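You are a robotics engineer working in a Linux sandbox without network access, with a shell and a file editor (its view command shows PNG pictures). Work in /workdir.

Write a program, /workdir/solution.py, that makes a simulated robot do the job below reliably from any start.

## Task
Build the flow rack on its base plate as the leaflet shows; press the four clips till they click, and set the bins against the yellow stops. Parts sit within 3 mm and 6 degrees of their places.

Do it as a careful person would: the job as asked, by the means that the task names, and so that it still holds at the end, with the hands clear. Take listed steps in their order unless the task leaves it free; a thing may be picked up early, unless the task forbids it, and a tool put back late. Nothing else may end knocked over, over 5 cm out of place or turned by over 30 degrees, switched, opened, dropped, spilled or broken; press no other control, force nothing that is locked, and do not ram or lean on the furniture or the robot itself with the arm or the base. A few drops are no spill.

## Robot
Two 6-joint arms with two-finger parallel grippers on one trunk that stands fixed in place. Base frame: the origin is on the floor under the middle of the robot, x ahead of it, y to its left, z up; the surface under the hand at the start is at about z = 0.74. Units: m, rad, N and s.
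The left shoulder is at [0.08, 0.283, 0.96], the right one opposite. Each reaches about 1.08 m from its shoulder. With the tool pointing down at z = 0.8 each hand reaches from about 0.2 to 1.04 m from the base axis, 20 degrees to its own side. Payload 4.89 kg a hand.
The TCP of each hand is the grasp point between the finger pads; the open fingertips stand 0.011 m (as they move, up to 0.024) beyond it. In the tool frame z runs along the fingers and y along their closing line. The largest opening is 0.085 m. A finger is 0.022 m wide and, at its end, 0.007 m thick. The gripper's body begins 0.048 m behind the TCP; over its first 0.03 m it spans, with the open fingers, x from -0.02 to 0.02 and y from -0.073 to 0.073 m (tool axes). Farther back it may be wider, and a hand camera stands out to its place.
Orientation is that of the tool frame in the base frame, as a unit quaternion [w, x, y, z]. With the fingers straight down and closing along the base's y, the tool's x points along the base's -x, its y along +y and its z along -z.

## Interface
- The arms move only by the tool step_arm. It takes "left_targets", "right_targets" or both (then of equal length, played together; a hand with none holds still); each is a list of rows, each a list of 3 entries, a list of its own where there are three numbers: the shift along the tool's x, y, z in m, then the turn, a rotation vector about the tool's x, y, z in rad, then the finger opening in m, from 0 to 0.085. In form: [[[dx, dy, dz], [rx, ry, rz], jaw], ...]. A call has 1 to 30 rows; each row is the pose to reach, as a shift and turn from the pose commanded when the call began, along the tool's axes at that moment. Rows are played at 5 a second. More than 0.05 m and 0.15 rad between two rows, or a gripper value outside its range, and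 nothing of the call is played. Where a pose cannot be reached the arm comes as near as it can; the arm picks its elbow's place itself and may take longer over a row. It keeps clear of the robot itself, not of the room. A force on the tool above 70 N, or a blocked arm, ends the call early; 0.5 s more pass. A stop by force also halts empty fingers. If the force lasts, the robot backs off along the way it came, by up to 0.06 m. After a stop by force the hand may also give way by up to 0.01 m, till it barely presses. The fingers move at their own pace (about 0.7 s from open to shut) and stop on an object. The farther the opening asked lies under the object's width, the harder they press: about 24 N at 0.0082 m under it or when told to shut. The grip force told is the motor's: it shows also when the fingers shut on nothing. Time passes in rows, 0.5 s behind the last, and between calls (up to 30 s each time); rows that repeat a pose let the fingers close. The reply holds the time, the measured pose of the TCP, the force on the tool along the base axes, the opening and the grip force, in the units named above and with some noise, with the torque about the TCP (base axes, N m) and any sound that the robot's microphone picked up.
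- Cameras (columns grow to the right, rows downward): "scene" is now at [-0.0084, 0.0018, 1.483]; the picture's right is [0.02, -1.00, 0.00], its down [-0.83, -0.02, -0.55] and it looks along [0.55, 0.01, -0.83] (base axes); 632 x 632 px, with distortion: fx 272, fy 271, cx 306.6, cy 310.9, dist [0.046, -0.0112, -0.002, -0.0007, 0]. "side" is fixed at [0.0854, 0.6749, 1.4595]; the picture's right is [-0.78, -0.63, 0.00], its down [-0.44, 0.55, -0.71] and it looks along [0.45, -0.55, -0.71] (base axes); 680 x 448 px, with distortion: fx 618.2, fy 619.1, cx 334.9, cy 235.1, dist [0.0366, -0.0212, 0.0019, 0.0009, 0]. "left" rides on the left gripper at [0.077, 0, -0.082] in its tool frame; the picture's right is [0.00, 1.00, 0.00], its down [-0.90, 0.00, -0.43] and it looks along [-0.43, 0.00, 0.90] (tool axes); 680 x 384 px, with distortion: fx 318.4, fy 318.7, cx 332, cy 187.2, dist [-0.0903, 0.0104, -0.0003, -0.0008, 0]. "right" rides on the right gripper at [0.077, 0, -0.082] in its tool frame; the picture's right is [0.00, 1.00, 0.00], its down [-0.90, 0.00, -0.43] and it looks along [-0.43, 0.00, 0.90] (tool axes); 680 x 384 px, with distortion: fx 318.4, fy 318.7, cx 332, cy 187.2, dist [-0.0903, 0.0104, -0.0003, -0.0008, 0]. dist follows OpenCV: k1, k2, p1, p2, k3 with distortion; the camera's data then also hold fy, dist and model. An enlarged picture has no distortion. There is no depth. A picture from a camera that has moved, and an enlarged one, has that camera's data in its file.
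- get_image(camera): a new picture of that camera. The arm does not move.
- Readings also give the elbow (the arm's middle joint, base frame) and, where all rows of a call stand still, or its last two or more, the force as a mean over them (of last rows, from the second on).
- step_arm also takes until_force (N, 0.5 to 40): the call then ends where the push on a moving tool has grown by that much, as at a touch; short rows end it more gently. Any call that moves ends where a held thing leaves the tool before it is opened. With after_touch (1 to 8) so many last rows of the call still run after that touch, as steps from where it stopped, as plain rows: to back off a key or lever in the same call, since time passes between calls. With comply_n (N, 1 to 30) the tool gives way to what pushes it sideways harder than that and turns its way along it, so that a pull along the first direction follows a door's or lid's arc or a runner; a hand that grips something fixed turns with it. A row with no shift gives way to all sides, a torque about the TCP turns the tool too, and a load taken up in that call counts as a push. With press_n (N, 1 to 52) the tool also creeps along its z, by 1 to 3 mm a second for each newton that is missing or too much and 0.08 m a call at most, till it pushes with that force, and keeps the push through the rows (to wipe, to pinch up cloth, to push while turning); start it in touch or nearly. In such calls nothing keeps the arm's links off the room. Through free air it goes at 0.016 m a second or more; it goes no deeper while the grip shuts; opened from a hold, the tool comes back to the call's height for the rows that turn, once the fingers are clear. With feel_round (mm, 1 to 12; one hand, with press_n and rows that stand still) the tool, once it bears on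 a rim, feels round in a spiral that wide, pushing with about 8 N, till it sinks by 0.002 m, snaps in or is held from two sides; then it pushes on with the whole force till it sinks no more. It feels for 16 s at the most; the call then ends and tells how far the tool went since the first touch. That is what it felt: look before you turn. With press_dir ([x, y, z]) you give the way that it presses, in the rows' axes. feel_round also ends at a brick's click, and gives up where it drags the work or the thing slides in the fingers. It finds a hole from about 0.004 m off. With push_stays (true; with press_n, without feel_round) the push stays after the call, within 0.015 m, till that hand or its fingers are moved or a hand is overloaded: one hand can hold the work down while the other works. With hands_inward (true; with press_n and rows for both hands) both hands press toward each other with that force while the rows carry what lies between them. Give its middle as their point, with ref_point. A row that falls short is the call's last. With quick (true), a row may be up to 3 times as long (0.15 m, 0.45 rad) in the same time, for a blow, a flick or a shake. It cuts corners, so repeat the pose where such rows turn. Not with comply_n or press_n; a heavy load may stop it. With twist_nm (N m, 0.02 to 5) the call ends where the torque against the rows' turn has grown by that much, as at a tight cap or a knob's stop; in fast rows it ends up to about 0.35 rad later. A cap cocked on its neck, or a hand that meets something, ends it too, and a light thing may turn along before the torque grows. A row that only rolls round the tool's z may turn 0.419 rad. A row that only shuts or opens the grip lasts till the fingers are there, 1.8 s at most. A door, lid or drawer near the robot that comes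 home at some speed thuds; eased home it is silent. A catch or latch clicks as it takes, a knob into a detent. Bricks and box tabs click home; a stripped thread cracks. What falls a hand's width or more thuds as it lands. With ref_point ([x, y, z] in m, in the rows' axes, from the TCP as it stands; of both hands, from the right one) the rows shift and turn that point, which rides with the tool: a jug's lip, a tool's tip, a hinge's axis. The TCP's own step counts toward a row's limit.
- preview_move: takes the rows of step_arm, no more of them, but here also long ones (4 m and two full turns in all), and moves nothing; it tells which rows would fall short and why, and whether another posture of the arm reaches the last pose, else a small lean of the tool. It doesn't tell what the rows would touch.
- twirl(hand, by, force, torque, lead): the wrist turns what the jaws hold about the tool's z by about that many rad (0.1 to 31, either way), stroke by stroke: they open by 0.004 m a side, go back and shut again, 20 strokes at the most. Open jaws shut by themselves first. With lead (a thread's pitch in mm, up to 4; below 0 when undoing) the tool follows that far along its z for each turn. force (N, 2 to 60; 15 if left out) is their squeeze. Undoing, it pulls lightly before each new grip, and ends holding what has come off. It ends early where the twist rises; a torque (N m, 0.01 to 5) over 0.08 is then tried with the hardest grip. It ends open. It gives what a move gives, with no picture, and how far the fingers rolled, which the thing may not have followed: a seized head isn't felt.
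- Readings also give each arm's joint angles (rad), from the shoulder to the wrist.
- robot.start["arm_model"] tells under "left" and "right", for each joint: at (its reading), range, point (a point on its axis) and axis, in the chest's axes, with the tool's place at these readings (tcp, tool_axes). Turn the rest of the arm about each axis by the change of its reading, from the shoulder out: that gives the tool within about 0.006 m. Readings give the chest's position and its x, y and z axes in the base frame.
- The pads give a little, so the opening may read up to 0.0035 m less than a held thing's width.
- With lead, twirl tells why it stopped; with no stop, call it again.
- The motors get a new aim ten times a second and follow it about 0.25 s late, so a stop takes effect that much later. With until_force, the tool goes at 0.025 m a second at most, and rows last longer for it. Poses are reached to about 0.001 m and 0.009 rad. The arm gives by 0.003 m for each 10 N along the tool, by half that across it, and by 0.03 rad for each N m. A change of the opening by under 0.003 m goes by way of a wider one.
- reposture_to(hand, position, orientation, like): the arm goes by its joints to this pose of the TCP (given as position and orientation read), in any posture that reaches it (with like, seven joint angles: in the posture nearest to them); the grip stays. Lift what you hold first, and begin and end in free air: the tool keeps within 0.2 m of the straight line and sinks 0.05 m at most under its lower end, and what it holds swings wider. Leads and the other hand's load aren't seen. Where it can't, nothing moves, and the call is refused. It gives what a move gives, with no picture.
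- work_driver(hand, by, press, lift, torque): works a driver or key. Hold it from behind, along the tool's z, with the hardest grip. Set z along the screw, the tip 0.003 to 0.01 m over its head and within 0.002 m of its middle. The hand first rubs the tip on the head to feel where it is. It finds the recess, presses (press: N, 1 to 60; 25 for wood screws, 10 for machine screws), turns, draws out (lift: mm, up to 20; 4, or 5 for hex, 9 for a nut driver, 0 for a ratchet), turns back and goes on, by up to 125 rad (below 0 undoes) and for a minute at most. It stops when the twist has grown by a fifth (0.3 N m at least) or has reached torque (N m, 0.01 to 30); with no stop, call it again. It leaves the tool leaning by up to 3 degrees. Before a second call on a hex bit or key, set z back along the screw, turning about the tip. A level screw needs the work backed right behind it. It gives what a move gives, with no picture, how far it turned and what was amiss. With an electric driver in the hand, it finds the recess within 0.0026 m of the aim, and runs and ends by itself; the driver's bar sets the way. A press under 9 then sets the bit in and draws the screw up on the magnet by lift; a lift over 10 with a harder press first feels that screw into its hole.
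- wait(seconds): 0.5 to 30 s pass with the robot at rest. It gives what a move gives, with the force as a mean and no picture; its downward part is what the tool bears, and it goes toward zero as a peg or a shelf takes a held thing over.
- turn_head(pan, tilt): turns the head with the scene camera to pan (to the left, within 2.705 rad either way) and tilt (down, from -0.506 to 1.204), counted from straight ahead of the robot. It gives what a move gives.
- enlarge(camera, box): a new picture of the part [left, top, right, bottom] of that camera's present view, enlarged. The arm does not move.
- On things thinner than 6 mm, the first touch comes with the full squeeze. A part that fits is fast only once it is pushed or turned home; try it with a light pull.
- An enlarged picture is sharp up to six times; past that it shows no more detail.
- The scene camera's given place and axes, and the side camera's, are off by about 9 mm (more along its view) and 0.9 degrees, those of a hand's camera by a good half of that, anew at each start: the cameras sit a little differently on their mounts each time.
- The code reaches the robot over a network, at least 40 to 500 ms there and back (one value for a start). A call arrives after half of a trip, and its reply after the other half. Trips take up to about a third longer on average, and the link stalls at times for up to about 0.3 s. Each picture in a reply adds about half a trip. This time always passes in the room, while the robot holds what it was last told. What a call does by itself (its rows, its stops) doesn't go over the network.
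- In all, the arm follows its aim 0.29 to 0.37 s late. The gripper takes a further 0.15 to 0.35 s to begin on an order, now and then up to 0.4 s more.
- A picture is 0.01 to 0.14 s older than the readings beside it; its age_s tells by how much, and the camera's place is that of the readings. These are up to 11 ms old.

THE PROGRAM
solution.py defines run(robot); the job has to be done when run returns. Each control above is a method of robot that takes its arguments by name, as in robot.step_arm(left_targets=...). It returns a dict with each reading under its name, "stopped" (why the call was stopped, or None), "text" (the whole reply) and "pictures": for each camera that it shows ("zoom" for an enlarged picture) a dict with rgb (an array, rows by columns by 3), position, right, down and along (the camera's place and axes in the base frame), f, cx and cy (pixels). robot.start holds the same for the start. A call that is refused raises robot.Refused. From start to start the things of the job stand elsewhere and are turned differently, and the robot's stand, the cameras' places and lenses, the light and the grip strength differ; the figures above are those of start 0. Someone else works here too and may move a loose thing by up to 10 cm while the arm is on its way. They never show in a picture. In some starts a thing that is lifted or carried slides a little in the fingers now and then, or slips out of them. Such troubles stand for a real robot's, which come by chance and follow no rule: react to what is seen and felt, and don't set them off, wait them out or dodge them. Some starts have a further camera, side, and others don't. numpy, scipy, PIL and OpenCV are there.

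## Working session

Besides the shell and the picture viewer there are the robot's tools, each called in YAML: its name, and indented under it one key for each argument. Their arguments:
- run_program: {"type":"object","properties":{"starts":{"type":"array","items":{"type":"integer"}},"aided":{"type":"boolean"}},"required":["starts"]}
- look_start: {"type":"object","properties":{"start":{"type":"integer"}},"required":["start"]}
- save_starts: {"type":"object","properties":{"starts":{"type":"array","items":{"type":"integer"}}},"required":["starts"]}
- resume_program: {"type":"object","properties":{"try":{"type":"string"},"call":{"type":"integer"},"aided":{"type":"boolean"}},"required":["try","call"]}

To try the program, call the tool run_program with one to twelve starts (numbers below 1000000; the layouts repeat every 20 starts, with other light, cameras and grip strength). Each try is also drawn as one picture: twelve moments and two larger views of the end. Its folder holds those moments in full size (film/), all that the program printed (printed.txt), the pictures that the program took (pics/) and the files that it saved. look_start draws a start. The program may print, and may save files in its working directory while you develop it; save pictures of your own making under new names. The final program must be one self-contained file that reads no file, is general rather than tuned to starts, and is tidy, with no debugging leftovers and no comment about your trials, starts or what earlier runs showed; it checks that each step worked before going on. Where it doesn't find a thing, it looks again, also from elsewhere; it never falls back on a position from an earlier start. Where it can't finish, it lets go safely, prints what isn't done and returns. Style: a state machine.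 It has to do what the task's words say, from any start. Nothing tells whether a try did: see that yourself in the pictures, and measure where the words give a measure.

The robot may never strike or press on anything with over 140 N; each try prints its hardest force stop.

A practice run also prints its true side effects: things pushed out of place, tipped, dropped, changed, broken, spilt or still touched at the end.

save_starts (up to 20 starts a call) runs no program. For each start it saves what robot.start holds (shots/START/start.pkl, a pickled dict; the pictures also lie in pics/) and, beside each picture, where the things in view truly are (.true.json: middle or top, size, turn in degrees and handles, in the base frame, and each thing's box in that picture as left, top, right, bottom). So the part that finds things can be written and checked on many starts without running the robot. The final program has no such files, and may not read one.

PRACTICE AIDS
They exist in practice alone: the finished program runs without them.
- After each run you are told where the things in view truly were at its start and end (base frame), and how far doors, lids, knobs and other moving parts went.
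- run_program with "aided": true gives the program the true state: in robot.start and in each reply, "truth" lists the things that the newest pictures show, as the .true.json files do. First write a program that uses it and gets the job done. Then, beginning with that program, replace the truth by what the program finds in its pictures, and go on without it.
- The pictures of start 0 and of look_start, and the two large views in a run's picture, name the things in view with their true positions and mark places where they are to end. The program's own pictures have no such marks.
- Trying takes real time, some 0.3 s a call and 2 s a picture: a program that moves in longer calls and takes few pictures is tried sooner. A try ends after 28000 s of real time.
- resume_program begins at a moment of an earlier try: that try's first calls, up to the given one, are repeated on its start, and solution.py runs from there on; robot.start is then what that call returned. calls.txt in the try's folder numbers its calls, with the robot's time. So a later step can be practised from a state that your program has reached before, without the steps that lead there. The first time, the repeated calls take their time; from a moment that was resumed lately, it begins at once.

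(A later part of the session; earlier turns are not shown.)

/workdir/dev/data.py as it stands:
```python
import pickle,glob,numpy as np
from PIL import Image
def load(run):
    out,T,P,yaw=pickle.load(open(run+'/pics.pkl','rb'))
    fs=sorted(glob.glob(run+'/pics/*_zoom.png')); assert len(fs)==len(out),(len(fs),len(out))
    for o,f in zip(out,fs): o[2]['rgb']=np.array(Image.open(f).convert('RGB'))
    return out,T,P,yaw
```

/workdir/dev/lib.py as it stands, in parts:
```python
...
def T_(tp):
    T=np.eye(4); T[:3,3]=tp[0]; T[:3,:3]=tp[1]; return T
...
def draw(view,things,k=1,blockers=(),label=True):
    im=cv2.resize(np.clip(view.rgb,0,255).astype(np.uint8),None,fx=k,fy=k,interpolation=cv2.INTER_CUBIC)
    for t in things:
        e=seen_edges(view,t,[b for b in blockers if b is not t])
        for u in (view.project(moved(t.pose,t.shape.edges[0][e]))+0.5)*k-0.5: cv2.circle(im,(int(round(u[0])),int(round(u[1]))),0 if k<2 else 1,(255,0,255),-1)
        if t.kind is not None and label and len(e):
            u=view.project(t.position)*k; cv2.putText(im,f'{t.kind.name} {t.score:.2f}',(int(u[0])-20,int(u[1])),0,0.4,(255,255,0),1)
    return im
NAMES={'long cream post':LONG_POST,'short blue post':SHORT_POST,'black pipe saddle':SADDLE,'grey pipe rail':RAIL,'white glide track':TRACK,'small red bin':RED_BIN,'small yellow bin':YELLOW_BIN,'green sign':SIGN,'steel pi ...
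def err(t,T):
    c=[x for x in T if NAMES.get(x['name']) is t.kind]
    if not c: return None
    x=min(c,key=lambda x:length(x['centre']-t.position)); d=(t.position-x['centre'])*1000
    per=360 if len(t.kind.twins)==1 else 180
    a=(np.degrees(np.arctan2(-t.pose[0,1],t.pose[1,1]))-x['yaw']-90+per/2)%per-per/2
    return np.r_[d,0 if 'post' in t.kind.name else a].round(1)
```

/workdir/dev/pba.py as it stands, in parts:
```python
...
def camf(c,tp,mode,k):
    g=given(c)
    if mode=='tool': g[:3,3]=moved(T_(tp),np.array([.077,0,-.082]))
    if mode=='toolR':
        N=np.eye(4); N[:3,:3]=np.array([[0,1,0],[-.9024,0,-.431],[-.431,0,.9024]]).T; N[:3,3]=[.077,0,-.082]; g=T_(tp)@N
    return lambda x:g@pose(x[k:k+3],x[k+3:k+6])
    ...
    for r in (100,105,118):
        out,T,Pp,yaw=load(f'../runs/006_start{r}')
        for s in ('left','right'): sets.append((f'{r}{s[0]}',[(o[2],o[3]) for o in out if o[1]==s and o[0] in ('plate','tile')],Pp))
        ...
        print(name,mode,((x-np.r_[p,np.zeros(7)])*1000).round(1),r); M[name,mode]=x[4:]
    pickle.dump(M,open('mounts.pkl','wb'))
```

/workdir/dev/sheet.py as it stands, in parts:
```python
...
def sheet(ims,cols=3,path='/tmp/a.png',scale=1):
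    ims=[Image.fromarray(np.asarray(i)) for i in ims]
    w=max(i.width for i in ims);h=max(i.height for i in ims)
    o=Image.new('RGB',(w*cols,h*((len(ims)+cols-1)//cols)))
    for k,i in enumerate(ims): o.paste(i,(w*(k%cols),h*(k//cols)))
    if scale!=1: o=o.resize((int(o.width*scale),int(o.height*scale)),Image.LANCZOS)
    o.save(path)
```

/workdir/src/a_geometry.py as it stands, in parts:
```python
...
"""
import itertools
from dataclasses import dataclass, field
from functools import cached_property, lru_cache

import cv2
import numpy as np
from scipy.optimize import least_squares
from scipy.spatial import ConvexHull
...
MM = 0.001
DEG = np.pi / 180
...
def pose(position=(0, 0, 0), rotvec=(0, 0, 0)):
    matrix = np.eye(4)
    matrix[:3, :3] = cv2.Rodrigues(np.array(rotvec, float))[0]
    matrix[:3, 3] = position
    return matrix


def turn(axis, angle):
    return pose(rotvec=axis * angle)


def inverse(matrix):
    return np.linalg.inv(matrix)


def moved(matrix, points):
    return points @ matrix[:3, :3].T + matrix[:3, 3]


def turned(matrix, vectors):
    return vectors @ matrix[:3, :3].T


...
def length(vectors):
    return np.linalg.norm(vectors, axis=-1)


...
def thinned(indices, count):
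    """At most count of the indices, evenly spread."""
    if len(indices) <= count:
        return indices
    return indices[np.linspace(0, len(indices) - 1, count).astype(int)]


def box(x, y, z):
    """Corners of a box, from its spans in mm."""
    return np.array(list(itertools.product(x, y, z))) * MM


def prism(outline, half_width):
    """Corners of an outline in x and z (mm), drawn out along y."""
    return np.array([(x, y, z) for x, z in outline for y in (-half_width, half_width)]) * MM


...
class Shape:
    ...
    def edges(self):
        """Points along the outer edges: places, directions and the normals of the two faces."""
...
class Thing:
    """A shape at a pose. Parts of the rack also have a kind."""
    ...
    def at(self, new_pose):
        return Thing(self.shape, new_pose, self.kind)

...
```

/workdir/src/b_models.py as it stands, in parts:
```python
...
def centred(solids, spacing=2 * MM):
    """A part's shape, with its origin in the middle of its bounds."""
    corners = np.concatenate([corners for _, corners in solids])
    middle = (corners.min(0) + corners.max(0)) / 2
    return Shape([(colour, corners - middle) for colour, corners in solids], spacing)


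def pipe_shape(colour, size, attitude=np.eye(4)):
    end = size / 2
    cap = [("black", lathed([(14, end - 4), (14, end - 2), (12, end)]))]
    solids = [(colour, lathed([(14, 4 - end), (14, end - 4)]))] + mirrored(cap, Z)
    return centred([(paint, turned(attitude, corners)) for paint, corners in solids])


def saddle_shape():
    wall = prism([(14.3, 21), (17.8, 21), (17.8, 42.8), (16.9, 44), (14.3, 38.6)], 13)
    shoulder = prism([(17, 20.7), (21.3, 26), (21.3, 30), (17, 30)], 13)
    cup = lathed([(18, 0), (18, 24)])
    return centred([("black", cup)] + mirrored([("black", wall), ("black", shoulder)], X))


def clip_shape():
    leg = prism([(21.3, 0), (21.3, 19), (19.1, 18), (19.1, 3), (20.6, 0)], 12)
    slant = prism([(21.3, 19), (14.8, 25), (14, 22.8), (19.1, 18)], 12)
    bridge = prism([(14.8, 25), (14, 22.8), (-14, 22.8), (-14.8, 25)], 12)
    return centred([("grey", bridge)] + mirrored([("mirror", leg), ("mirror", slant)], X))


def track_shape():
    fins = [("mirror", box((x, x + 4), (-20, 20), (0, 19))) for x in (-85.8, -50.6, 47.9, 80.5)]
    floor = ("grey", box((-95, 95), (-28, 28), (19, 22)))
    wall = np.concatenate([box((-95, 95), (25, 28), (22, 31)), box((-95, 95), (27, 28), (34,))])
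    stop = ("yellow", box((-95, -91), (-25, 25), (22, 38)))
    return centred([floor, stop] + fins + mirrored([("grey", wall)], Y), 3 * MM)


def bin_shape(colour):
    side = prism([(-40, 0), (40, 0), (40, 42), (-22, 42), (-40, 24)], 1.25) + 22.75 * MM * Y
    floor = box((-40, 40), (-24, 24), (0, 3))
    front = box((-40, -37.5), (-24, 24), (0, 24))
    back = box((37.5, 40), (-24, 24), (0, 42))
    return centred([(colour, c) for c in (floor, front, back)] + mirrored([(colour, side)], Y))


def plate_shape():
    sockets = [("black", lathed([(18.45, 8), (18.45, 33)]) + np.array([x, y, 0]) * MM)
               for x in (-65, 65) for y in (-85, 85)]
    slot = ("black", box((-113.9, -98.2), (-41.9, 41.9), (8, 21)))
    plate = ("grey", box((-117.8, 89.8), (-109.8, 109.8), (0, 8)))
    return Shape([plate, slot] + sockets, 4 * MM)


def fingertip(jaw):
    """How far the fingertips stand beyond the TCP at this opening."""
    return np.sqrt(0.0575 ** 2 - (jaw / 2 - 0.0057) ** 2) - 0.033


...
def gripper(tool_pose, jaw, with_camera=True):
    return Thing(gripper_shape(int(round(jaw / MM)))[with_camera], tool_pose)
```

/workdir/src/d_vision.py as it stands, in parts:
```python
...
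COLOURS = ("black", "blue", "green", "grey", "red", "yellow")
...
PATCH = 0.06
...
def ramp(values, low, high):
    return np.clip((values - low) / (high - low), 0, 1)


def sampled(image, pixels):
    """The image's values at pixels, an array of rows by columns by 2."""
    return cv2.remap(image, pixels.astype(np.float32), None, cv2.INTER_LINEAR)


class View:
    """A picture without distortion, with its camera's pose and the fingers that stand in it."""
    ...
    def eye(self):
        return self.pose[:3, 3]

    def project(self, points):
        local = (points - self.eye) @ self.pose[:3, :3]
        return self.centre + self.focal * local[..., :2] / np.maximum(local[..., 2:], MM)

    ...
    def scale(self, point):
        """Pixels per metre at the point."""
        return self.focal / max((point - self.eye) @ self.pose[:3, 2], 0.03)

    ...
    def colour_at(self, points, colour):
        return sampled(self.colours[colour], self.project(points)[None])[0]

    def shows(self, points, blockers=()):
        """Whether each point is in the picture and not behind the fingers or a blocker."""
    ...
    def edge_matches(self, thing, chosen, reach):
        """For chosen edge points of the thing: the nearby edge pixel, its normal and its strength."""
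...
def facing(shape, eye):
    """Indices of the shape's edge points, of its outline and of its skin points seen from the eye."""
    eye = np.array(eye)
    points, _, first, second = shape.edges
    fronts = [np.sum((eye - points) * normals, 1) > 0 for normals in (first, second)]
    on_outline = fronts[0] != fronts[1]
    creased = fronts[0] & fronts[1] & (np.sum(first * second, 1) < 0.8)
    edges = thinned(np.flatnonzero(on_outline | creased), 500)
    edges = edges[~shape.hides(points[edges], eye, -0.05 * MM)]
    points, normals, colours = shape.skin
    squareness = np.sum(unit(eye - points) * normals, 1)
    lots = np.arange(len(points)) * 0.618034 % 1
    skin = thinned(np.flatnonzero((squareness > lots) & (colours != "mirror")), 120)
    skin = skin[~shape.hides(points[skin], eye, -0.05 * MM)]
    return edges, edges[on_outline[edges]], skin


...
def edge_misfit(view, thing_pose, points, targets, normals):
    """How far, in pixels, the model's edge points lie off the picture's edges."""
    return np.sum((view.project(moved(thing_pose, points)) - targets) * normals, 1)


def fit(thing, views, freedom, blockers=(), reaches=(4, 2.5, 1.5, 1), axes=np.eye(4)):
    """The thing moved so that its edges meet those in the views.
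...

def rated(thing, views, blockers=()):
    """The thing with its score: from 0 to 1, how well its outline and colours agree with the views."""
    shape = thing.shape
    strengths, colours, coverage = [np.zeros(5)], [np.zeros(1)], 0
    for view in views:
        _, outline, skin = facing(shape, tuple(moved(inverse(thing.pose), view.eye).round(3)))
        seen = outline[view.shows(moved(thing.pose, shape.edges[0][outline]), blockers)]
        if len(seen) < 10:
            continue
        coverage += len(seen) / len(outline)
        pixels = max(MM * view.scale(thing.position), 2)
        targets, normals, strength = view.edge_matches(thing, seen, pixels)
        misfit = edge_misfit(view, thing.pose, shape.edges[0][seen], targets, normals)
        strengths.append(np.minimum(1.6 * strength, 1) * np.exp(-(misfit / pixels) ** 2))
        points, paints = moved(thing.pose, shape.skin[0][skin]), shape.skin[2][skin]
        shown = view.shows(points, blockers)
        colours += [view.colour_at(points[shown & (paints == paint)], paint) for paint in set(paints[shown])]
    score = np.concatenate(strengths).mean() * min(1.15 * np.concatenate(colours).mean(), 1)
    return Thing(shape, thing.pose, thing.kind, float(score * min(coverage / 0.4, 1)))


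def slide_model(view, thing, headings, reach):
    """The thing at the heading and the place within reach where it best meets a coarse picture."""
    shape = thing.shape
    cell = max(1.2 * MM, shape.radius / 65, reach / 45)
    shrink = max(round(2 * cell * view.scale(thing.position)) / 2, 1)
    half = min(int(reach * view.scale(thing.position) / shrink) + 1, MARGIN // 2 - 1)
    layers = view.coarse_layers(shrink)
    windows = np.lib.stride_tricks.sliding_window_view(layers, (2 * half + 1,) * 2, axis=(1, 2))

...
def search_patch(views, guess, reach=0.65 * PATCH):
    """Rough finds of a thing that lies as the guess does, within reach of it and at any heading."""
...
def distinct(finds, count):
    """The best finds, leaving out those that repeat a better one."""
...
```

View /workdir/runs/007_start0/film.png

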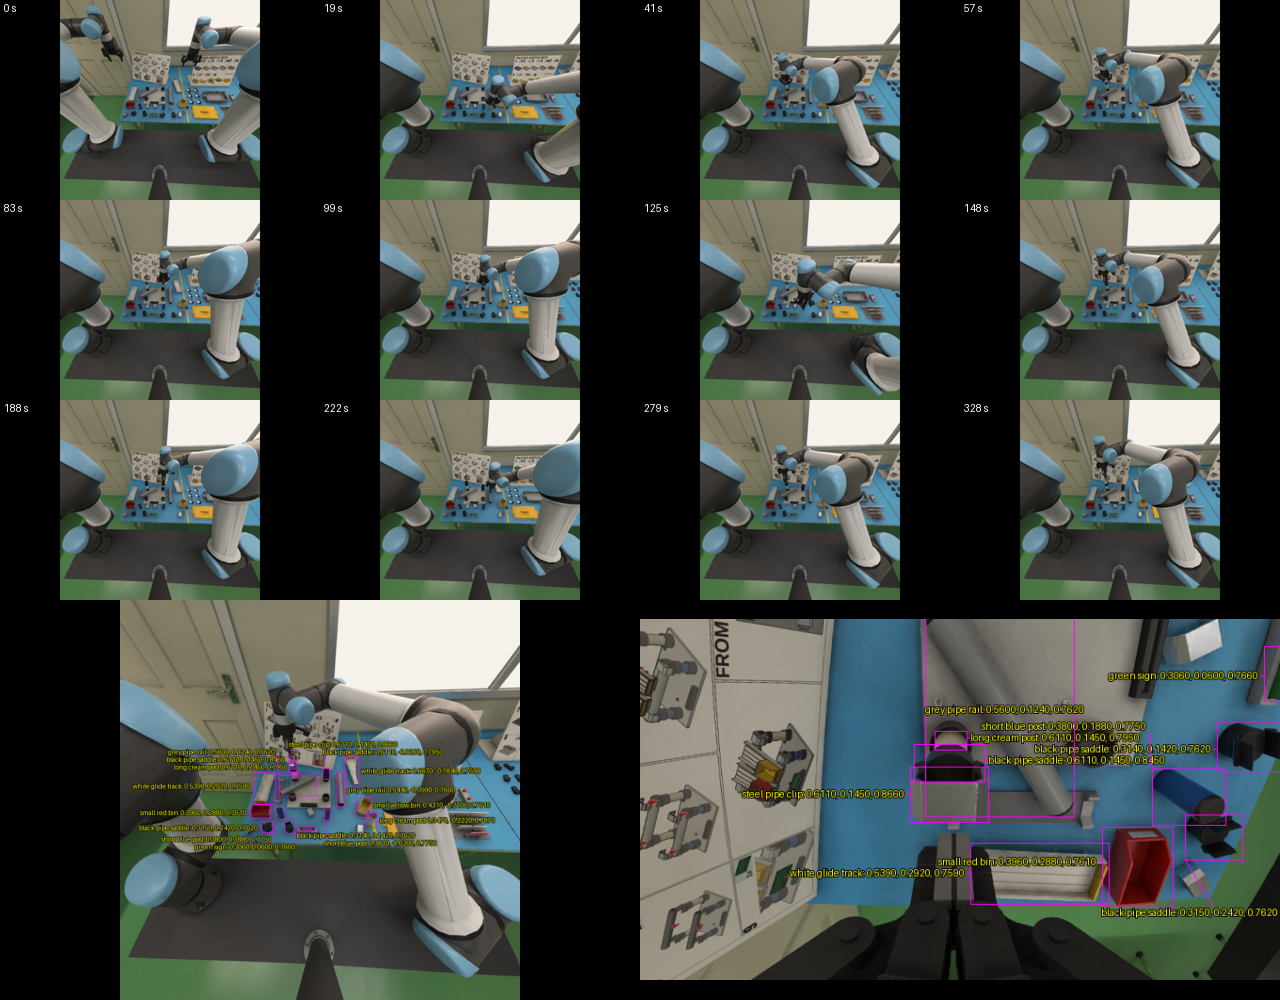

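```bash
cd /workdir
cat > src/c_kinds.py <<'EOF'


# ------------------------------------------------------------------------- the parts and the leaflet

UPRIGHT, HALF_TURN = np.eye(4), turn(Z, np.pi)
OVERTURNED, ON_SIDE, ON_END = turn(X, np.pi), turn(X, np.pi / 2), turn(Y, np.pi / 2)


@dataclass(frozen=True, eq=False)
class Hold:
    """A way to hold a part: the tool's pose in the part's frame and the width between the fingers."""
    pose: np.ndarray
    width: float
    cost: float = 0.0


def holds(axis, width, spot, depths, cost=0.0, shifts=(0,)):
    """The holds that close along an axis of the part and come at a spot from all round (in mm).

    The fingertips reach one of the depths beyond the spot. A shift sets the hand off the spot toward
    its camera, which then sees the end of a long part. Later depths and shifts cost more.
    """
    found = []
    for (deep, depth), (far, shift) in itertools.product(enumerate(depths), enumerate(shifts)):
        for closing, lean in itertools.product((axis, -axis), np.arange(0, 360, 15) * DEG):
            along = turned(turn(axis, lean), np.roll(axis, 1))
            tool = pose(np.array(spot) * MM)
            tool[:3, :3] = np.column_stack([np.cross(closing, along), closing, along])
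            tool = tool @ pose((shift * MM, 0, depth * MM - fingertip(width * MM)))
            found.append(Hold(tool, width * MM, cost + deep + far))
    return found


@dataclass(frozen=True, eq=False)
class Kind:
    """A kind of thing.

    Rests are the ways it can lie, upright first. Twins are the turns that leave it looking the same,
    besides any turn about its spin axis. It may stand up to its footing above the table.
    """
    name: str
    shape: Shape
    rests: tuple = (UPRIGHT,)
    twins: tuple = (UPRIGHT,)
    holds: list = ()
    spin_axis: np.ndarray = None
    footing: float = 0.0

    @cached_property
    def likenesses(self):
        if self.spin_axis is None:
            return np.array(self.twins)
        return np.array([turn(self.spin_axis, angle) @ twin
                         for twin in self.twins for angle in np.arange(0, 360, 30) * DEG])


def post_kind(name, colour, size):
    return Kind(name, pipe_shape(colour, size), (UPRIGHT, ON_END), (UPRIGHT, OVERTURNED),
                holds(Y, 28, (0, 0, size / 2 - 20), (14, 6)), spin_axis=Z)


def bin_kind(colour):
    rests = (UPRIGHT, ON_END, ON_SIDE, ON_SIDE.T, ON_END.T, OVERTURNED)
    return Kind(f"{colour} bin", bin_shape(colour), rests,
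                holds=holds(Y, 48, (4, 0, 6), (12, 4)) + holds(X, 2.5, (38.75, 0, 10), (8,), 5))


LONG_POST = post_kind("cream post", "grey", 95)
SHORT_POST = post_kind("blue post", "blue", 70)
SADDLE = Kind("saddle", saddle_shape(), (UPRIGHT, ON_SIDE, turn(Y, 83 * DEG), OVERTURNED),
              (UPRIGHT, HALF_TURN),
              holds(X, 42.6, (0, 0, 6), (14, 6)) + holds(X, 35.6, (0, 0, 16), (6,), 2)
              + holds(Y, 36, (0, 0, -8), (7, 1), 2))
RAIL = Kind("rail", pipe_shape("grey", 210, ON_SIDE), twins=(UPRIGHT, HALF_TURN),
            holds=[hold for hold in holds(X, 28, (0, 0, 0), (12, 7), shifts=(27, 45))
                   if hold.pose[2, 2] < -0.99], spin_axis=Y, footing=8 * MM)
CLIP = Kind("clip", clip_shape(), (UPRIGHT, ON_SIDE, ON_END, OVERTURNED), (UPRIGHT, HALF_TURN),
            holds(X, 42.6, (0, 0, -2), (8, 4, 0)) + holds(Y, 24, (0, 0, 11), (12, 4), 3))
TRACK = Kind("track", track_shape(), (UPRIGHT, turn(X, 67 * DEG), turn(X, -67 * DEG), OVERTURNED),
             holds=holds(Y, 56, (0, 0, 7), (14, 6), shifts=(18, 32)) + holds(X, 4, (-48.6, 0, -12), (3,), 6))
RED_BIN, YELLOW_BIN = bin_kind("red"), bin_kind("yellow")
SIGN = Kind("sign", centred([("green", box((0, 3), (0, 70), (0, 46)))]), (UPRIGHT, ON_END),
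            (UPRIGHT, HALF_TURN), holds(Y, 70, (0, 0, 8), (8, 2, -6)), footing=6 * MM)
PLATE = Kind("base plate", plate_shape())
LEAFLET = Kind("leaflet", centred([("grey", prism([(0, 0), (145, 268), (146, 0)], 211))], 12 * MM))


@dataclass(frozen=True, eq=False)
class Place:
    """Where a part belongs, in the rack's frame, and how it gets there.

    The way in is a list of shifts from the place in the part's axes, the last one just clear of it.
    The part is pushed home with push (N). Play tells how far it can be off once it is in.
    """
    kind: Kind
    where: str
    pose: np.ndarray
    way_in: np.ndarray
    push: float
    play: tuple
    carrier: "Place" = None

    def __str__(self):
        return f"{self.kind.name} ({self.where})"


def leaflet_places():
    """The places of all parts, in the leaflet's order."""
    def place(kind, where, frame, position, way_in, push, play, carrier=None):
        return Place(kind, where, frame @ pose(np.array(position) * MM), np.array(way_in) * MM, push,
                     tuple(np.array(play) * ((MM,) * 3 + (DEG,) * 3)), carrier)

    ends = (("back", 65, 95), ("front", -65, 70))
    sides = (("left", 1), ("right", -1))
    corners = [(f"{end} {side}", x, 85 * way, size) for end, x, size in ends for side, way in sides]
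    slope = pose(108.5 * MM * Z, -np.arctan2(25, 130) * Y)
    posts = [place(LONG_POST if x > 0 else SHORT_POST, where, UPRIGHT, (x, y, 8 + size / 2),
                   [(0, 0, 29)], 12, (2, 2, 0, 0, 0, 0)) for where, x, y, size in corners]
    saddles = [place(SADDLE, where, UPRIGHT, (x, y, size + 10), [(0, 0, 24)], 12, (2, 2, 0, 0, 0, 20))
               for where, x, y, size in corners]
    rails = [place(RAIL, end, UPRIGHT, (x, 0, size + 26), [(0, 0, 24)], 8, (1, 20, 0, 0, 0, 0))
             for end, x, size in ends]
    clips = [place(CLIP, where, UPRIGHT, (x, y, size + 30.7), [(0, 0, 20)], 14, (2, 10, 0, 0, 0, 5))
             for where, x, y, size in corners]
    tracks = [place(TRACK, side, slope, (0, 36 * way, 14), [(0, 0, 23)], 6, (2, 20, 0, 0, 0, 5))
              for side, way in sides]
    bins = [place(kind, track.where, track.pose, (-51, 0, 24), [(4, 0, 18)], 3, (20, 3, 0, 0, 0, 3), track)
            for kind, track in ((YELLOW_BIN, tracks[1]), (RED_BIN, tracks[0]))]
    sign = place(SIGN, "front slot", UPRIGHT, (-106, 0, 31), [(-35, 0, 50), (0, 0, 17)], 6,
                 (2, 10, 0, 0, 0, 3))
    return posts + saddles + rails + clips + tracks + bins + [sign]


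PLACES = leaflet_places()
KIT = Counter(place.kind for place in PLACES)
EOF
python3 - <<'EOF'
import re
p='/workdir/src/a_geometry.py'; s=open(p).read()
s=s.replace("import itertools\nfrom dataclasses import dataclass, field\n","import itertools\nimport math\nimport re\nfrom collections import Counter\nfrom dataclasses import dataclass\nfrom enum import Enum, auto\n")
open(p,'w').write(s)
p='/workdir/src/d_vision.py'; s=open(p).read()
s=s.replace('''    skin = thinned(np.flatnonzero((squareness > lots) & (colours != "mirror")), 120)
''','''    skin = np.concatenate([thinned(np.flatnonzero((squareness > lots) & (colours == colour)), 90)
                           for colour in COLOURS])
''')
old=s[s.index("def rated("):s.index("def slide_model")]
new='''def coverage(thing, views, blockers=()):
    """The share of the thing's outline that is in sight, added up over the views."""
    total = 0.0
    for view in views:
        outline = facing(thing.shape, tuple(moved(inverse(thing.pose), view.eye).round(3)))[1]
        total += view.shows(moved(thing.pose, thing.shape.edges[0][outline]), blockers).mean()
    return total


def rated(thing, views, blockers=()):
    """The thing with its score: from 0 to 1, how well its outline and colours agree with the views."""
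    shape = thing.shape
    strengths, matches = [np.zeros(8)], {}
    for view in views:
        _, outline, skin = facing(shape, tuple(moved(inverse(thing.pose), view.eye).round(3)))
        seen = outline[view.shows(moved(thing.pose, shape.edges[0][outline]), blockers)]
        if len(seen) < 10:
            continue
        pixels = max(MM * view.scale(thing.position), 2)
        targets, normals, strength = view.edge_matches(thing, seen, pixels)
        misfit = edge_misfit(view, thing.pose, shape.edges[0][seen], targets, normals)
        strengths.append(np.minimum(1.6 * strength, 1) * np.exp(-(misfit / pixels) ** 2))
        points, paints = moved(thing.pose, shape.skin[0][skin]), shape.skin[2][skin]
        shown = view.shows(points, blockers)
        for paint in set(paints[shown]):
            matches.setdefault(paint, [1, 1]).extend(view.colour_at(points[shown & (paints == paint)], paint))
    colours = np.prod([ramp(np.mean(values), -0.1, 0.75) for values in matches.values()])
    return Thing(shape, thing.pose, thing.kind, float(np.concatenate(strengths).mean() * colours))


'''
s=s.replace(old,new); open(p,'w').write(s)
EOF
cd dev && cat > t4.py <<'EOF'
from pba import *
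M=pickle.load(open('mounts.pkl','rb'))
for r in (100,105,118):
    out,T,Pp,yaw=load(f'../runs/006_start{r}')
    vs=[View(o[2],camf(o[2],o[3],'tool',0)(M[f'{r}{o[1][0]}','tool']),[gripper(T_(o[3]),0.085,False)]) for o in out if o[0]=='tile']
    F=pose(Pp); allf=[]
    for k in KIT:
        t0=time.time(); f=[]
        for x in np.arange(-0.3,0.2,PATCH):
            for y in np.arange(-0.36,0.37,PATCH):
                f+=search_patch(vs,Thing(k.shape,F@pose([x,y,-k.shape.low[2]+k.footing/2]),k))
        t1=time.time(); f=distinct(f,24)
        if len(k.twins)==1: f+=[t.at(t.pose@HALF_TURN) for t in f[:8]]
        g=[rated(fit(t,vs,[.02,.02,k.footing,0,0,.3]),vs) for t in f]
        for a,b in zip(f,g): b.rough=a.score
        allf+=[t for t in g if coverage(t,vs)>0.6]; print(k.name,round(t1-t0,1),round(time.time()-t1,1),end='; ')
    print(); keep=[Thing(PLATE.shape,F,PLATE)]
    for k in KIT: print('  ',k.name,*[f"{t.rough:.2f}/{t.score:.2f}"+(str(err(t,T)).replace('  ',' ') if abs(err(t,T)[:2]).max()<10 else '?') for t in distinct([t for t in allf if t.kind is k],KIT[k]+2)])
EOF
python3 t4.py
```

```text
cream post 1.6 0.9; blue post 0.2 0.8; saddle 0.8 0.8; rail 2.4 1.1; clip 1.2 0.6; track 3.6 1.4; yellow bin 0.7 0.6; red bin 0.6 0.2; sign 0.4 0.4; 
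   cream post 0.86/0.88[0.4 0.3 0.5 0. ] 0.88/0.87[-0. -0.3 0.5 0. ] 0.47/0.15? 0.61/0.14?
   blue post 0.68/0.73[-0.4 0.1 0.  0. ] 0.69/0.70[-0.4 0.1 0.  0. ] 0.62/0.57[0.8 0.7 0. 0. ] 0.57/0.10?
   saddle 0.81/0.79[-0.2 0.3 0. -0.3] 0.74/0.72[ 0.2 0.3 0. -0.1] 0.71/0.71[-0.5 0.2 0. -0.6] 0.53/0.71[ 0.2 0.8 0. -0.4] 0.52/0.47? 0.49/0.46?
   rail 0.63/0.93[ 0.2 0.  0.5 -0. ] 0.64/0.74[ 0.4 0.4 1.1 -0.2] 0.61/0.51? 0.60/0.32?
   clip 0.84/0.79? 0.79/0.76[-0.4 -0.3 -0.5 0.5] 0.81/0.75? 0.79/0.75? 0.78/0.65? 0.66/0.55?
   track 0.86/0.83[0.5 0.1 0. 0.4] 0.74/0.72[-0.1 1.  0. -0.2] 0.45/0.37? 0.45/0.34?
   yellow bin 0.00/0.81[-0.5 -0.7 0.  0.2] 0.00/0.67[ -0.  -1.2  0. 180. ] 0.41/0.45?
   red bin 0.00/0.85[0.8 1.3 0. 0.4] 0.82/0.77[  0.8  3.8  0. -179.9] 0.00/0.48?
   sign 0.71/0.67[-0.2 0.3 0.9 0.1] 0.47/0.60[-3.2 7.8 -9.3 -0.8] 0.43/0.58?
cream post 1.3 0.7; blue post 0.1 0.4; saddle 0.6 0.7; rail 2.3 1.1; clip 1.1 0.6; track 3.7 1.4; yellow bin 0.4 0.1; red bin 0.5 0.4; sign 0.3 0.3; 
   cream post 0.88/0.88[0.8 0.3 0.5 0. ] 0.83/0.88[0.9 0.1 0.5 0. ] 0.38/0.20? 0.41/0.16?
   blue post 0.76/0.75[ 0.4 -0.3 0.  0. ] 0.70/0.73[1.1 0. 0. 0. ] 0.83/0.12? 0.69/0.09?
   saddle 0.74/0.81[ 0.6 -0.1 0.  0.3] 0.74/0.75[ 0.3 0.4 0. -0.4] 0.81/0.73[ 0.4 -0.  0.  1. ] 0.71/0.70[ 1.5 -0.2 0.  0.2] 0.47/0.37? 0.58/0.37?
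   rail 0.65/0.92[ 0.8 0.2 0.2 -0.1] 0.69/0.65[ 1.7 -0.9 -1.5 0.1] 0.46/0.33? 0.48/0.23?
   clip 0.72/0.79[ 0.5 0. -0.5 -0.2] 0.77/0.79? 0.79/0.73? 0.81/0.70? 0.59/0.48? 0.59/0.48?
   track 0.00/0.84[1. 0.1 0. 0.4] 0.72/0.42[1.2 0.6 0. 0.1] 0.52/0.25? 0.67/0.25?
   yellow bin 0.69/0.67[1.1 0. 0. 0.2] 0.00/0.47[  1.1  -1.4  0. -179.4] 0.27/0.35?
   red bin 0.81/0.84[ 1.1 -0.3 0.  0.3] 0.00/0.69[ 1.1 -0.1  0. 179.9] 0.00/0.55?
   sign 0.65/0.52[ 0.9 6.8 -0.7 -0.5] 0.34/0.42? 0.34/0.41?
cream post 1.3 0.8; blue post 0.1 0.5; saddle 0.7 0.8; rail 2.2 1.1; clip 1.0 0.5; track 3.3 1.3; yellow bin 0.6 0.6; red bin 0.4 0.4; sign 0.4 0.4; 
   cream post 0.75/0.82[-0.6 0.  0.5 0. ] 0.76/0.70[ 0.4 -0.3 0.5 0. ] 0.55/0.14? 0.60/0.12?
   blue post 0.79/0.79[-0.1 -0.1 0.  0. ] 0.68/0.69[-0.8 -0.1 0.  0. ] 0.60/0.06? 0.45/0.05?
   saddle 0.77/0.77[-0.8 -0.  0. -0.2] 0.73/0.76[-0.7 0.5 0.  0.1] 0.73/0.70[-0.3 0.4 0.  0.2] 0.73/0.67[-0.6 0.3 0. -0.1] 0.71/0.67[-0.6 0.3 0. -0.1] 0.50/0.44?
   rail 0.62/0.87[-0.4 0.2 -0.2 -0. ] 0.71/0.82[-1.5 1.3 -6.9 0.2] 0.62/0.37? 0.45/0.32?
   clip 0.83/0.76? 0.76/0.75[-0.7 0.6 -0.5 -0.4] 0.69/0.75[-0.7 0.6 -0.5 -0.4] 0.74/0.74? 0.74/0.66? 0.59/0.50?
   track 0.00/0.76[-0.7 0.2 0. -0.3] 0.65/0.46[2.8 0.2 0. 0.3] 0.66/0.43? 0.61/0.20?
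   yellow bin 0.90/0.91[-0.3 0.2 0.  0.1] 0.51/0.84[ -0.8  0.1  0. -179.9] 0.00/0.52?
   red bin 0.76/0.75[0.1 0.3 0. 0.2] 0.00/0.64[  0.   0.4  0. -179.8] 0.54/0.49?
   sign 0.72/0.59[-0.6 0.2 10.5 -0. ] 0.39/0.53? 0.43/0.50[-3.4 -6.4 -8.9 1.6]
```

```bash
cd /workdir/dev && cat > t5.py <<'EOF'
from pba import *
M=pickle.load(open('mounts.pkl','rb'))
ims=[]
for r in (105,118):
    out,T,Pp,yaw=load(f'../runs/006_start{r}')
    vs=[View(o[2],camf(o[2],o[3],'tool',0)(M[f'{r}{o[1][0]}','tool']),[gripper(T_(o[3]),0.085,False)]) for o in out if o[0]=='tile']
    th=[]
    for x in T:
        k=NAMES[x['name']]
        if k in (TRACK,SIGN,RAIL):
            t=Thing(k.shape,pose(x['centre'],[0,0,np.radians(x['yaw']+90)]),k); t=rated(fit(t,vs,[.002,.002,0,0,0,.03]),vs); th.append(t)
            print(r,k.name,x['centre'],round(t.score,2),[(round(coverage(t,[v]),1),round(rated(t,[v]).score,2)) for v in vs])
    ims+=[draw(v,th) for v in vs[:3]]
sheet(ims,3,'/tmp/a.png')
EOF
python3 t5.py | sed 's/np.float64//g'
```

```text
105 rail [0.478, -0.257, 0.762] 0.64 [((0.6), 0.58), ((0.8), 0.53), ((1.0), 0.56), ((0.1), 0.3), ((0.4), 0.44), ((0.8), 0.76)]
105 rail [0.486, -0.5, 0.76] 0.92 [((0.0), 0.0), ((0.0), 0.0), ((0.6), 0.87), ((0.5), 0.88), ((0.7), 0.92), ((0.7), 0.85)]
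105 track [0.504, -0.1, 0.759] 0.83 [((0.4), 0.72), ((0.8), 0.78), ((0.5), 0.82), ((0.0), 0.0), ((0.0), 0.0), ((0.6), 0.84)]
105 track [0.489, -0.575, 0.759] 0.42 [((0.0), 0.0), ((0.0), 0.0), ((0.5), 0.65), ((0.5), 0.36), ((0.7), 0.72), ((0.5), 0.65)]
105 sign [0.256, -0.34, 0.766] 0.69 [((1.0), 0.57), ((0.0), 0.0), ((1.0), 0.8), ((1.0), 0.59), ((0.0), 0.0), ((0.0), 0.0)]
118 rail [0.493, -0.314, 0.762] 0.75 [((0.2), 0.51), ((0.6), 0.75), ((0.5), 0.51), ((0.3), 0.52), ((0.8), 0.76), ((1.0), 0.87)]
118 rail [0.486, -0.45, 0.76] 0.88 [((0.0), 0.0), ((0.0), 0.0), ((0.3), 0.58), ((0.5), 0.91), ((0.7), 0.9), ((0.7), 0.88)]
118 track [0.496, -0.042, 0.759] 0.79 [((0.5), 0.74), ((0.8), 0.81), ((0.3), 0.74), ((0.0), 0.0), ((0.0), 0.0), ((0.5), 0.77)]
118 track [0.494, -0.545, 0.759] 0.57 [((0.0), 0.0), ((0.0), 0.0), ((0.3), 0.42), ((0.5), 0.7), ((0.7), 0.61), ((0.5), 0.66)]
118 sign [0.256, -0.29, 0.766] 0.63 [((1.0), 0.55), ((0.0), 0.0), ((1.0), 0.55), ((1.0), 0.69), ((0.0), 0.0), ((0.0), 0.0)]
```

View /tmp/a.png

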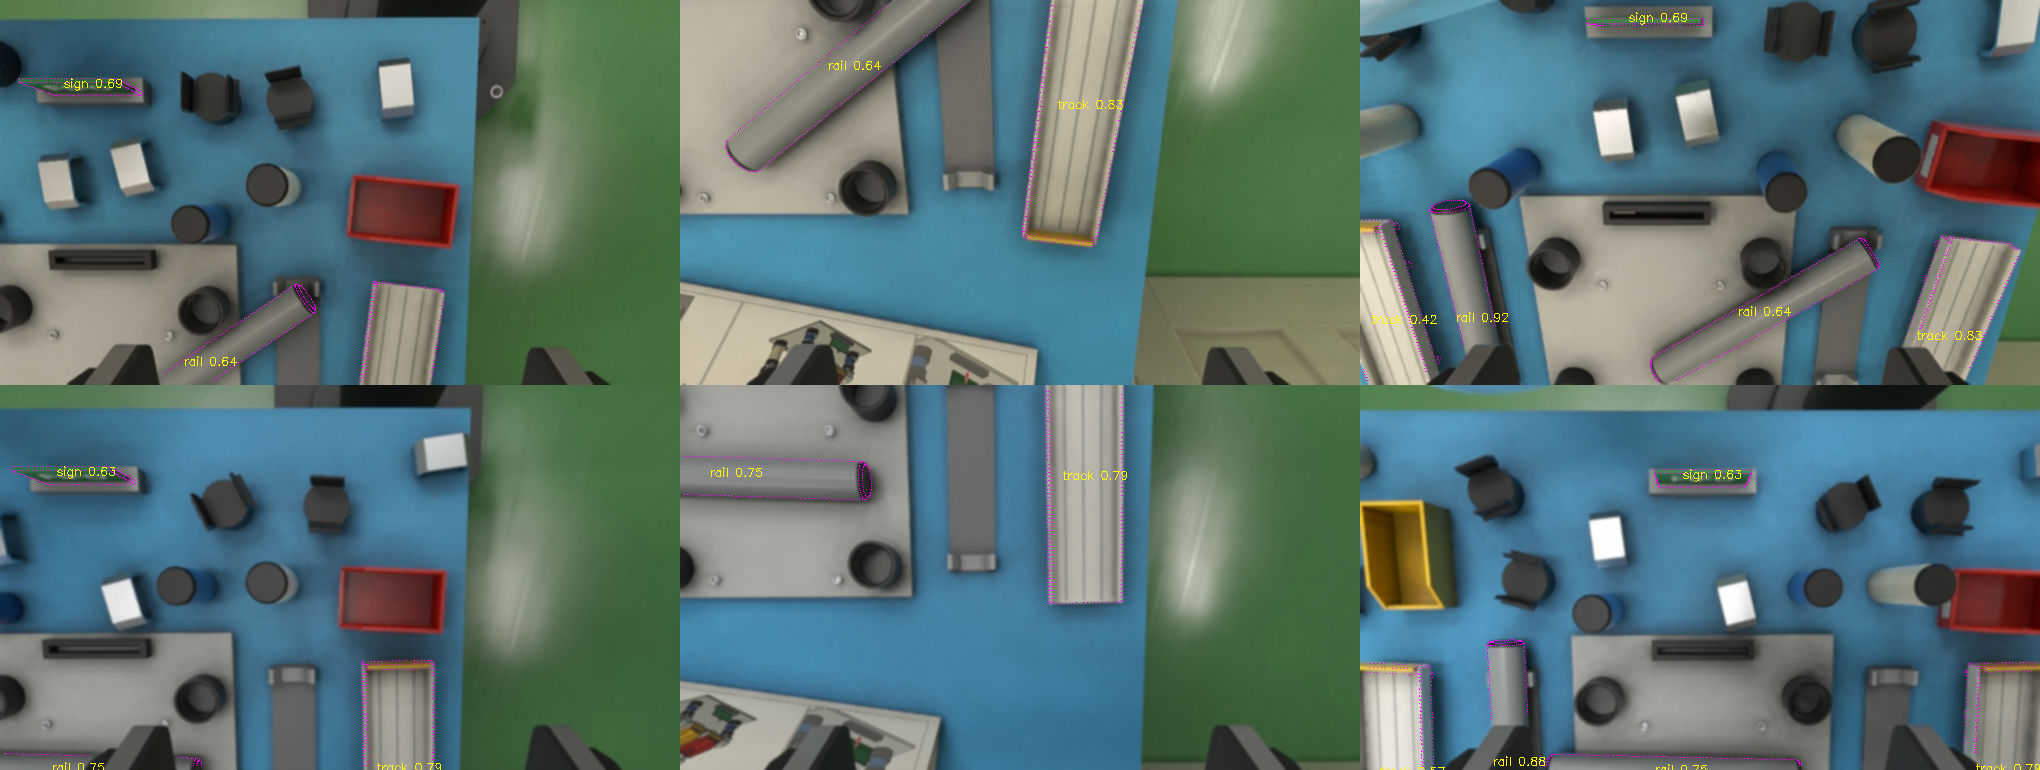

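```bash
cd /workdir/dev && cat > t6.py <<'EOF'
from pba import *
M=pickle.load(open('mounts.pkl','rb'))
np.set_printoptions(precision=2)
S={}
for r in (100,105,118):
    out,T,Pp,yaw=load(f'../runs/006_start{r}')
    os_=[o for o in out if o[0]=='tile' or o[0].startswith('hover')]
    vs=[View(o[2],camf(o[2],o[3],'tool',0)(M[f'{r}{o[1][0]}','tool']),[gripper(T_(o[3]),0.085,False)]) for o in os_]
    th=[]
    for x in T:
        k=NAMES[x['name']]
        t=Thing(k.shape,pose(x['centre'],[0,0,np.radians(x['yaw']+90)]),k); th.append(fit(t,vs,[.002,.002,0,0,0,.03]))
    for v,o in zip(vs,os_):
        red, green, blue = v.rgb.transpose(2, 0, 1)
        table = (blue > 1.5 * red) & (green > 1.3 * red) & (blue > green) & (blue < 1.45 * green)
        b=(v.rgb*(np.array([0.53, 1, 1.32]) / np.median(v.rgb[table], 0))+0.02).astype(np.float32)
        for t in th:
            sk=facing(t.shape,tuple(moved(inverse(t.pose),v.eye).round(3)))[2]
            p,c=moved(t.pose,t.shape.skin[0][sk]),t.shape.skin[2][sk]; sh=v.shows(p,[u for u in th if u is not t])
            for cc in set(c[sh]):
                q=p[sh&(c==cc)]; x=sampled(b,v.project(q)[None])[0]
                S.setdefault((t.kind.name,cc),{}).setdefault(r,[]).append(np.c_[x[:,0]/x[:,1],x[:,2]/x[:,1],x.max(1),x.min(1)/x.max(1),v.colour_at(q,cc)])
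        if o[0]!='tile':
            t=min([t for t in th if t.kind is NAMES[o[0][6:]]],key=lambda t:length(t.position-o[3][0])); g=rated(fit(t,[v],ON_LEVEL),[v]); print(t.kind.name,round(g.score,2),err(g,T)[[0,1,3]],end='; ')
    print()
for k,d in S.items():
    a=np.concatenate(sum(d.values(),[])); print(k[0],k[1],*[f'{n}{np.percentile(a[:,i],[10,50,90])}' for i,n in enumerate('wcvp')],[round(float(np.concatenate(x)[:,4].mean()),2) for x in d.values()])
EOF
python3 t6.py
```

```text
saddle 0.78 [-0.3 -0.7 -0.2]; blue post 0.76 [1.  0.5 0. ]; rail 0.39 [ 0.9 -0.9 -0.3]; track 0.77 [-0.6  0.7  0. ]; red bin 0.78 [ 0.5 -0.7  0.3]; sign 0.74 [-0.4 -0.8  0. ]; clip 0.75 [-0.4 -0.7  0.2]; saddle 0.83 [0.6 0.2 0.2]; rail 0.68 [ 0.9  0.2 -0.1]; track 0.92 [0.6 0.3 0.4]; yellow bin 0.92 [-0.   0.4  0.2]; 
cream post 0.9 [ 0.3 -0.2  0. ]; saddle 0.84 [ 0.5 -0.6  0.1]; blue post 0.8 [ 0.9 -0.3  0. ]; rail 0.48 [ 0.8 -0.6  0.1]; track 0.89 [1.  0.1 0.3]; red bin 0.84 [ 0.4 -1.   0.3]; sign 0.63 [-0.4  0.4 -2. ]; clip 0.73 [ 0.1 -0.4 -0.3]; saddle 0.83 [ 0.4  0.4 -0.2]; rail 0.47 [-0.4  0.5  0. ]; track 0.53 [1.1 0.6 0.2]; yellow bin 0.89 [ 0.8 -0.5  0.3]; 
cream post 0.89 [-0.2 -0.1  0. ]; saddle 0.81 [-0.1  0.2 -0.6]; blue post 0.68 [-0.9  0.2  0. ]; track 0.83 [-0.6  0.7  0.2]; red bin 0.61 [ 0.1 -0.1  0.3]; sign 0.73 [-0.3  2.6 -0.3]; saddle 0.82 [ 0.1 -0.3 -0.4]; rail 0.73 [0.2 0.8 0.2]; track 0.83 [-0.   0.   0.4]; yellow bin 0.93 [ 0.2  0.4 -0.1]; clip 0.73 [-0.4  0.3 -0.4]; 
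saddle black w[0.56 0.93 0.97] c[1.01 1.05 1.3 ] v[0.26 0.44 0.61] p[0.43 0.9  0.95] [0.96, 0.95, 0.95]
blue post black w[0.66 0.95 0.99] c[0.98 1.02 1.3 ] v[0.39 0.52 0.68] p[0.51 0.93 0.98] [0.89, 0.9, 0.88]
blue post blue w[0.38 0.43 0.61] c[1.47 1.66 1.86] v[0.68 0.89 1.12] p[0.21 0.27 0.39] [0.89, 0.87, 0.91]
rail black w[0.58 0.95 1.03] c[0.99 1.05 1.3 ] v[0.28 0.45 0.82] p[0.44 0.91 0.98] [0.76, 0.8, 0.87]
rail grey w[0.93 1.   1.05] c[1.01 1.03 1.05] v[0.79 1.06 1.25] p[0.88 0.95 0.98] [0.97, 0.98, 0.99]
track grey w[0.95 1.03 1.09] c[0.96 0.98 1.05] v[1.02 1.42 1.71] p[0.87 0.94 0.98] [1.0, 1.0, 0.99]
track yellow w[1.   1.16 1.31] c[0.35 0.53 0.86] v[0.83 1.14 1.59] p[0.27 0.45 0.81] [0.76, 0.66, 0.66]
red bin red w[1.42 2.1  6.22] c[0.79 1.   1.17] v[0.58 0.83 1.16] p[0.13 0.47 0.69] [0.83, 0.78, 0.75]
sign green w[0.42 0.58 0.91] c[0.63 0.78 1.01] v[0.58 0.82 1.11] p[0.42 0.58 0.89] [0.74, 0.76, 0.73]
clip grey w[0.92 0.95 0.98] c[0.98 1.04 1.06] v[1.13 1.84 2.27] p[0.87 0.91 0.97] [0.98, 0.96, 0.98]
cream post black w[0.74 0.95 0.99] c[0.95 1.03 1.17] v[0.36 0.51 0.71] p[0.63 0.92 0.96] [0.88, 0.89, 0.79]
cream post grey w[0.77 0.88 0.96] c[0.94 1.02 1.11] v[0.82 1.09 1.38] p[0.7  0.86 0.94] [0.91, 0.93, 0.88]
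yellow bin yellow w[0.94 1.23 1.42] c[0.07 0.43 0.73] v[0.59 0.95 1.36] p[0.05 0.34 0.66] [0.87, 0.8, 0.8]
```

```bash
cd /workdir/dev && cat > t7.py <<'EOF'
from pba import *
M=pickle.load(open('mounts.pkl','rb'))
ims=[]
for r in (100,105):
    out,T,Pp,yaw=load(f'../runs/006_start{r}')
    for o in out:
        if not(o[0].startswith('hover') and ('rail' in o[0] or ('track' in o[0] and r==105))): continue
        v=View(o[2],camf(o[2],o[3],'tool',0)(M[f'{r}{o[1][0]}','tool']),[gripper(T_(o[3]),0.085,False)])
        x=min([x for x in T if x['name']==o[0][6:]],key=lambda x:length(x['centre']-o[3][0])); k=NAMES[x['name']]
        t=rated(fit(Thing(k.shape,pose(x['centre'],[0,0,np.radians(x['yaw']+90)]),k),[v],ON_LEVEL),[v]); ims.append(draw(v,[t],2)[:,530:830])
sheet(ims,6,'/tmp/a.png')
EOF
python3 t7.py
```

```text
(no output)
```

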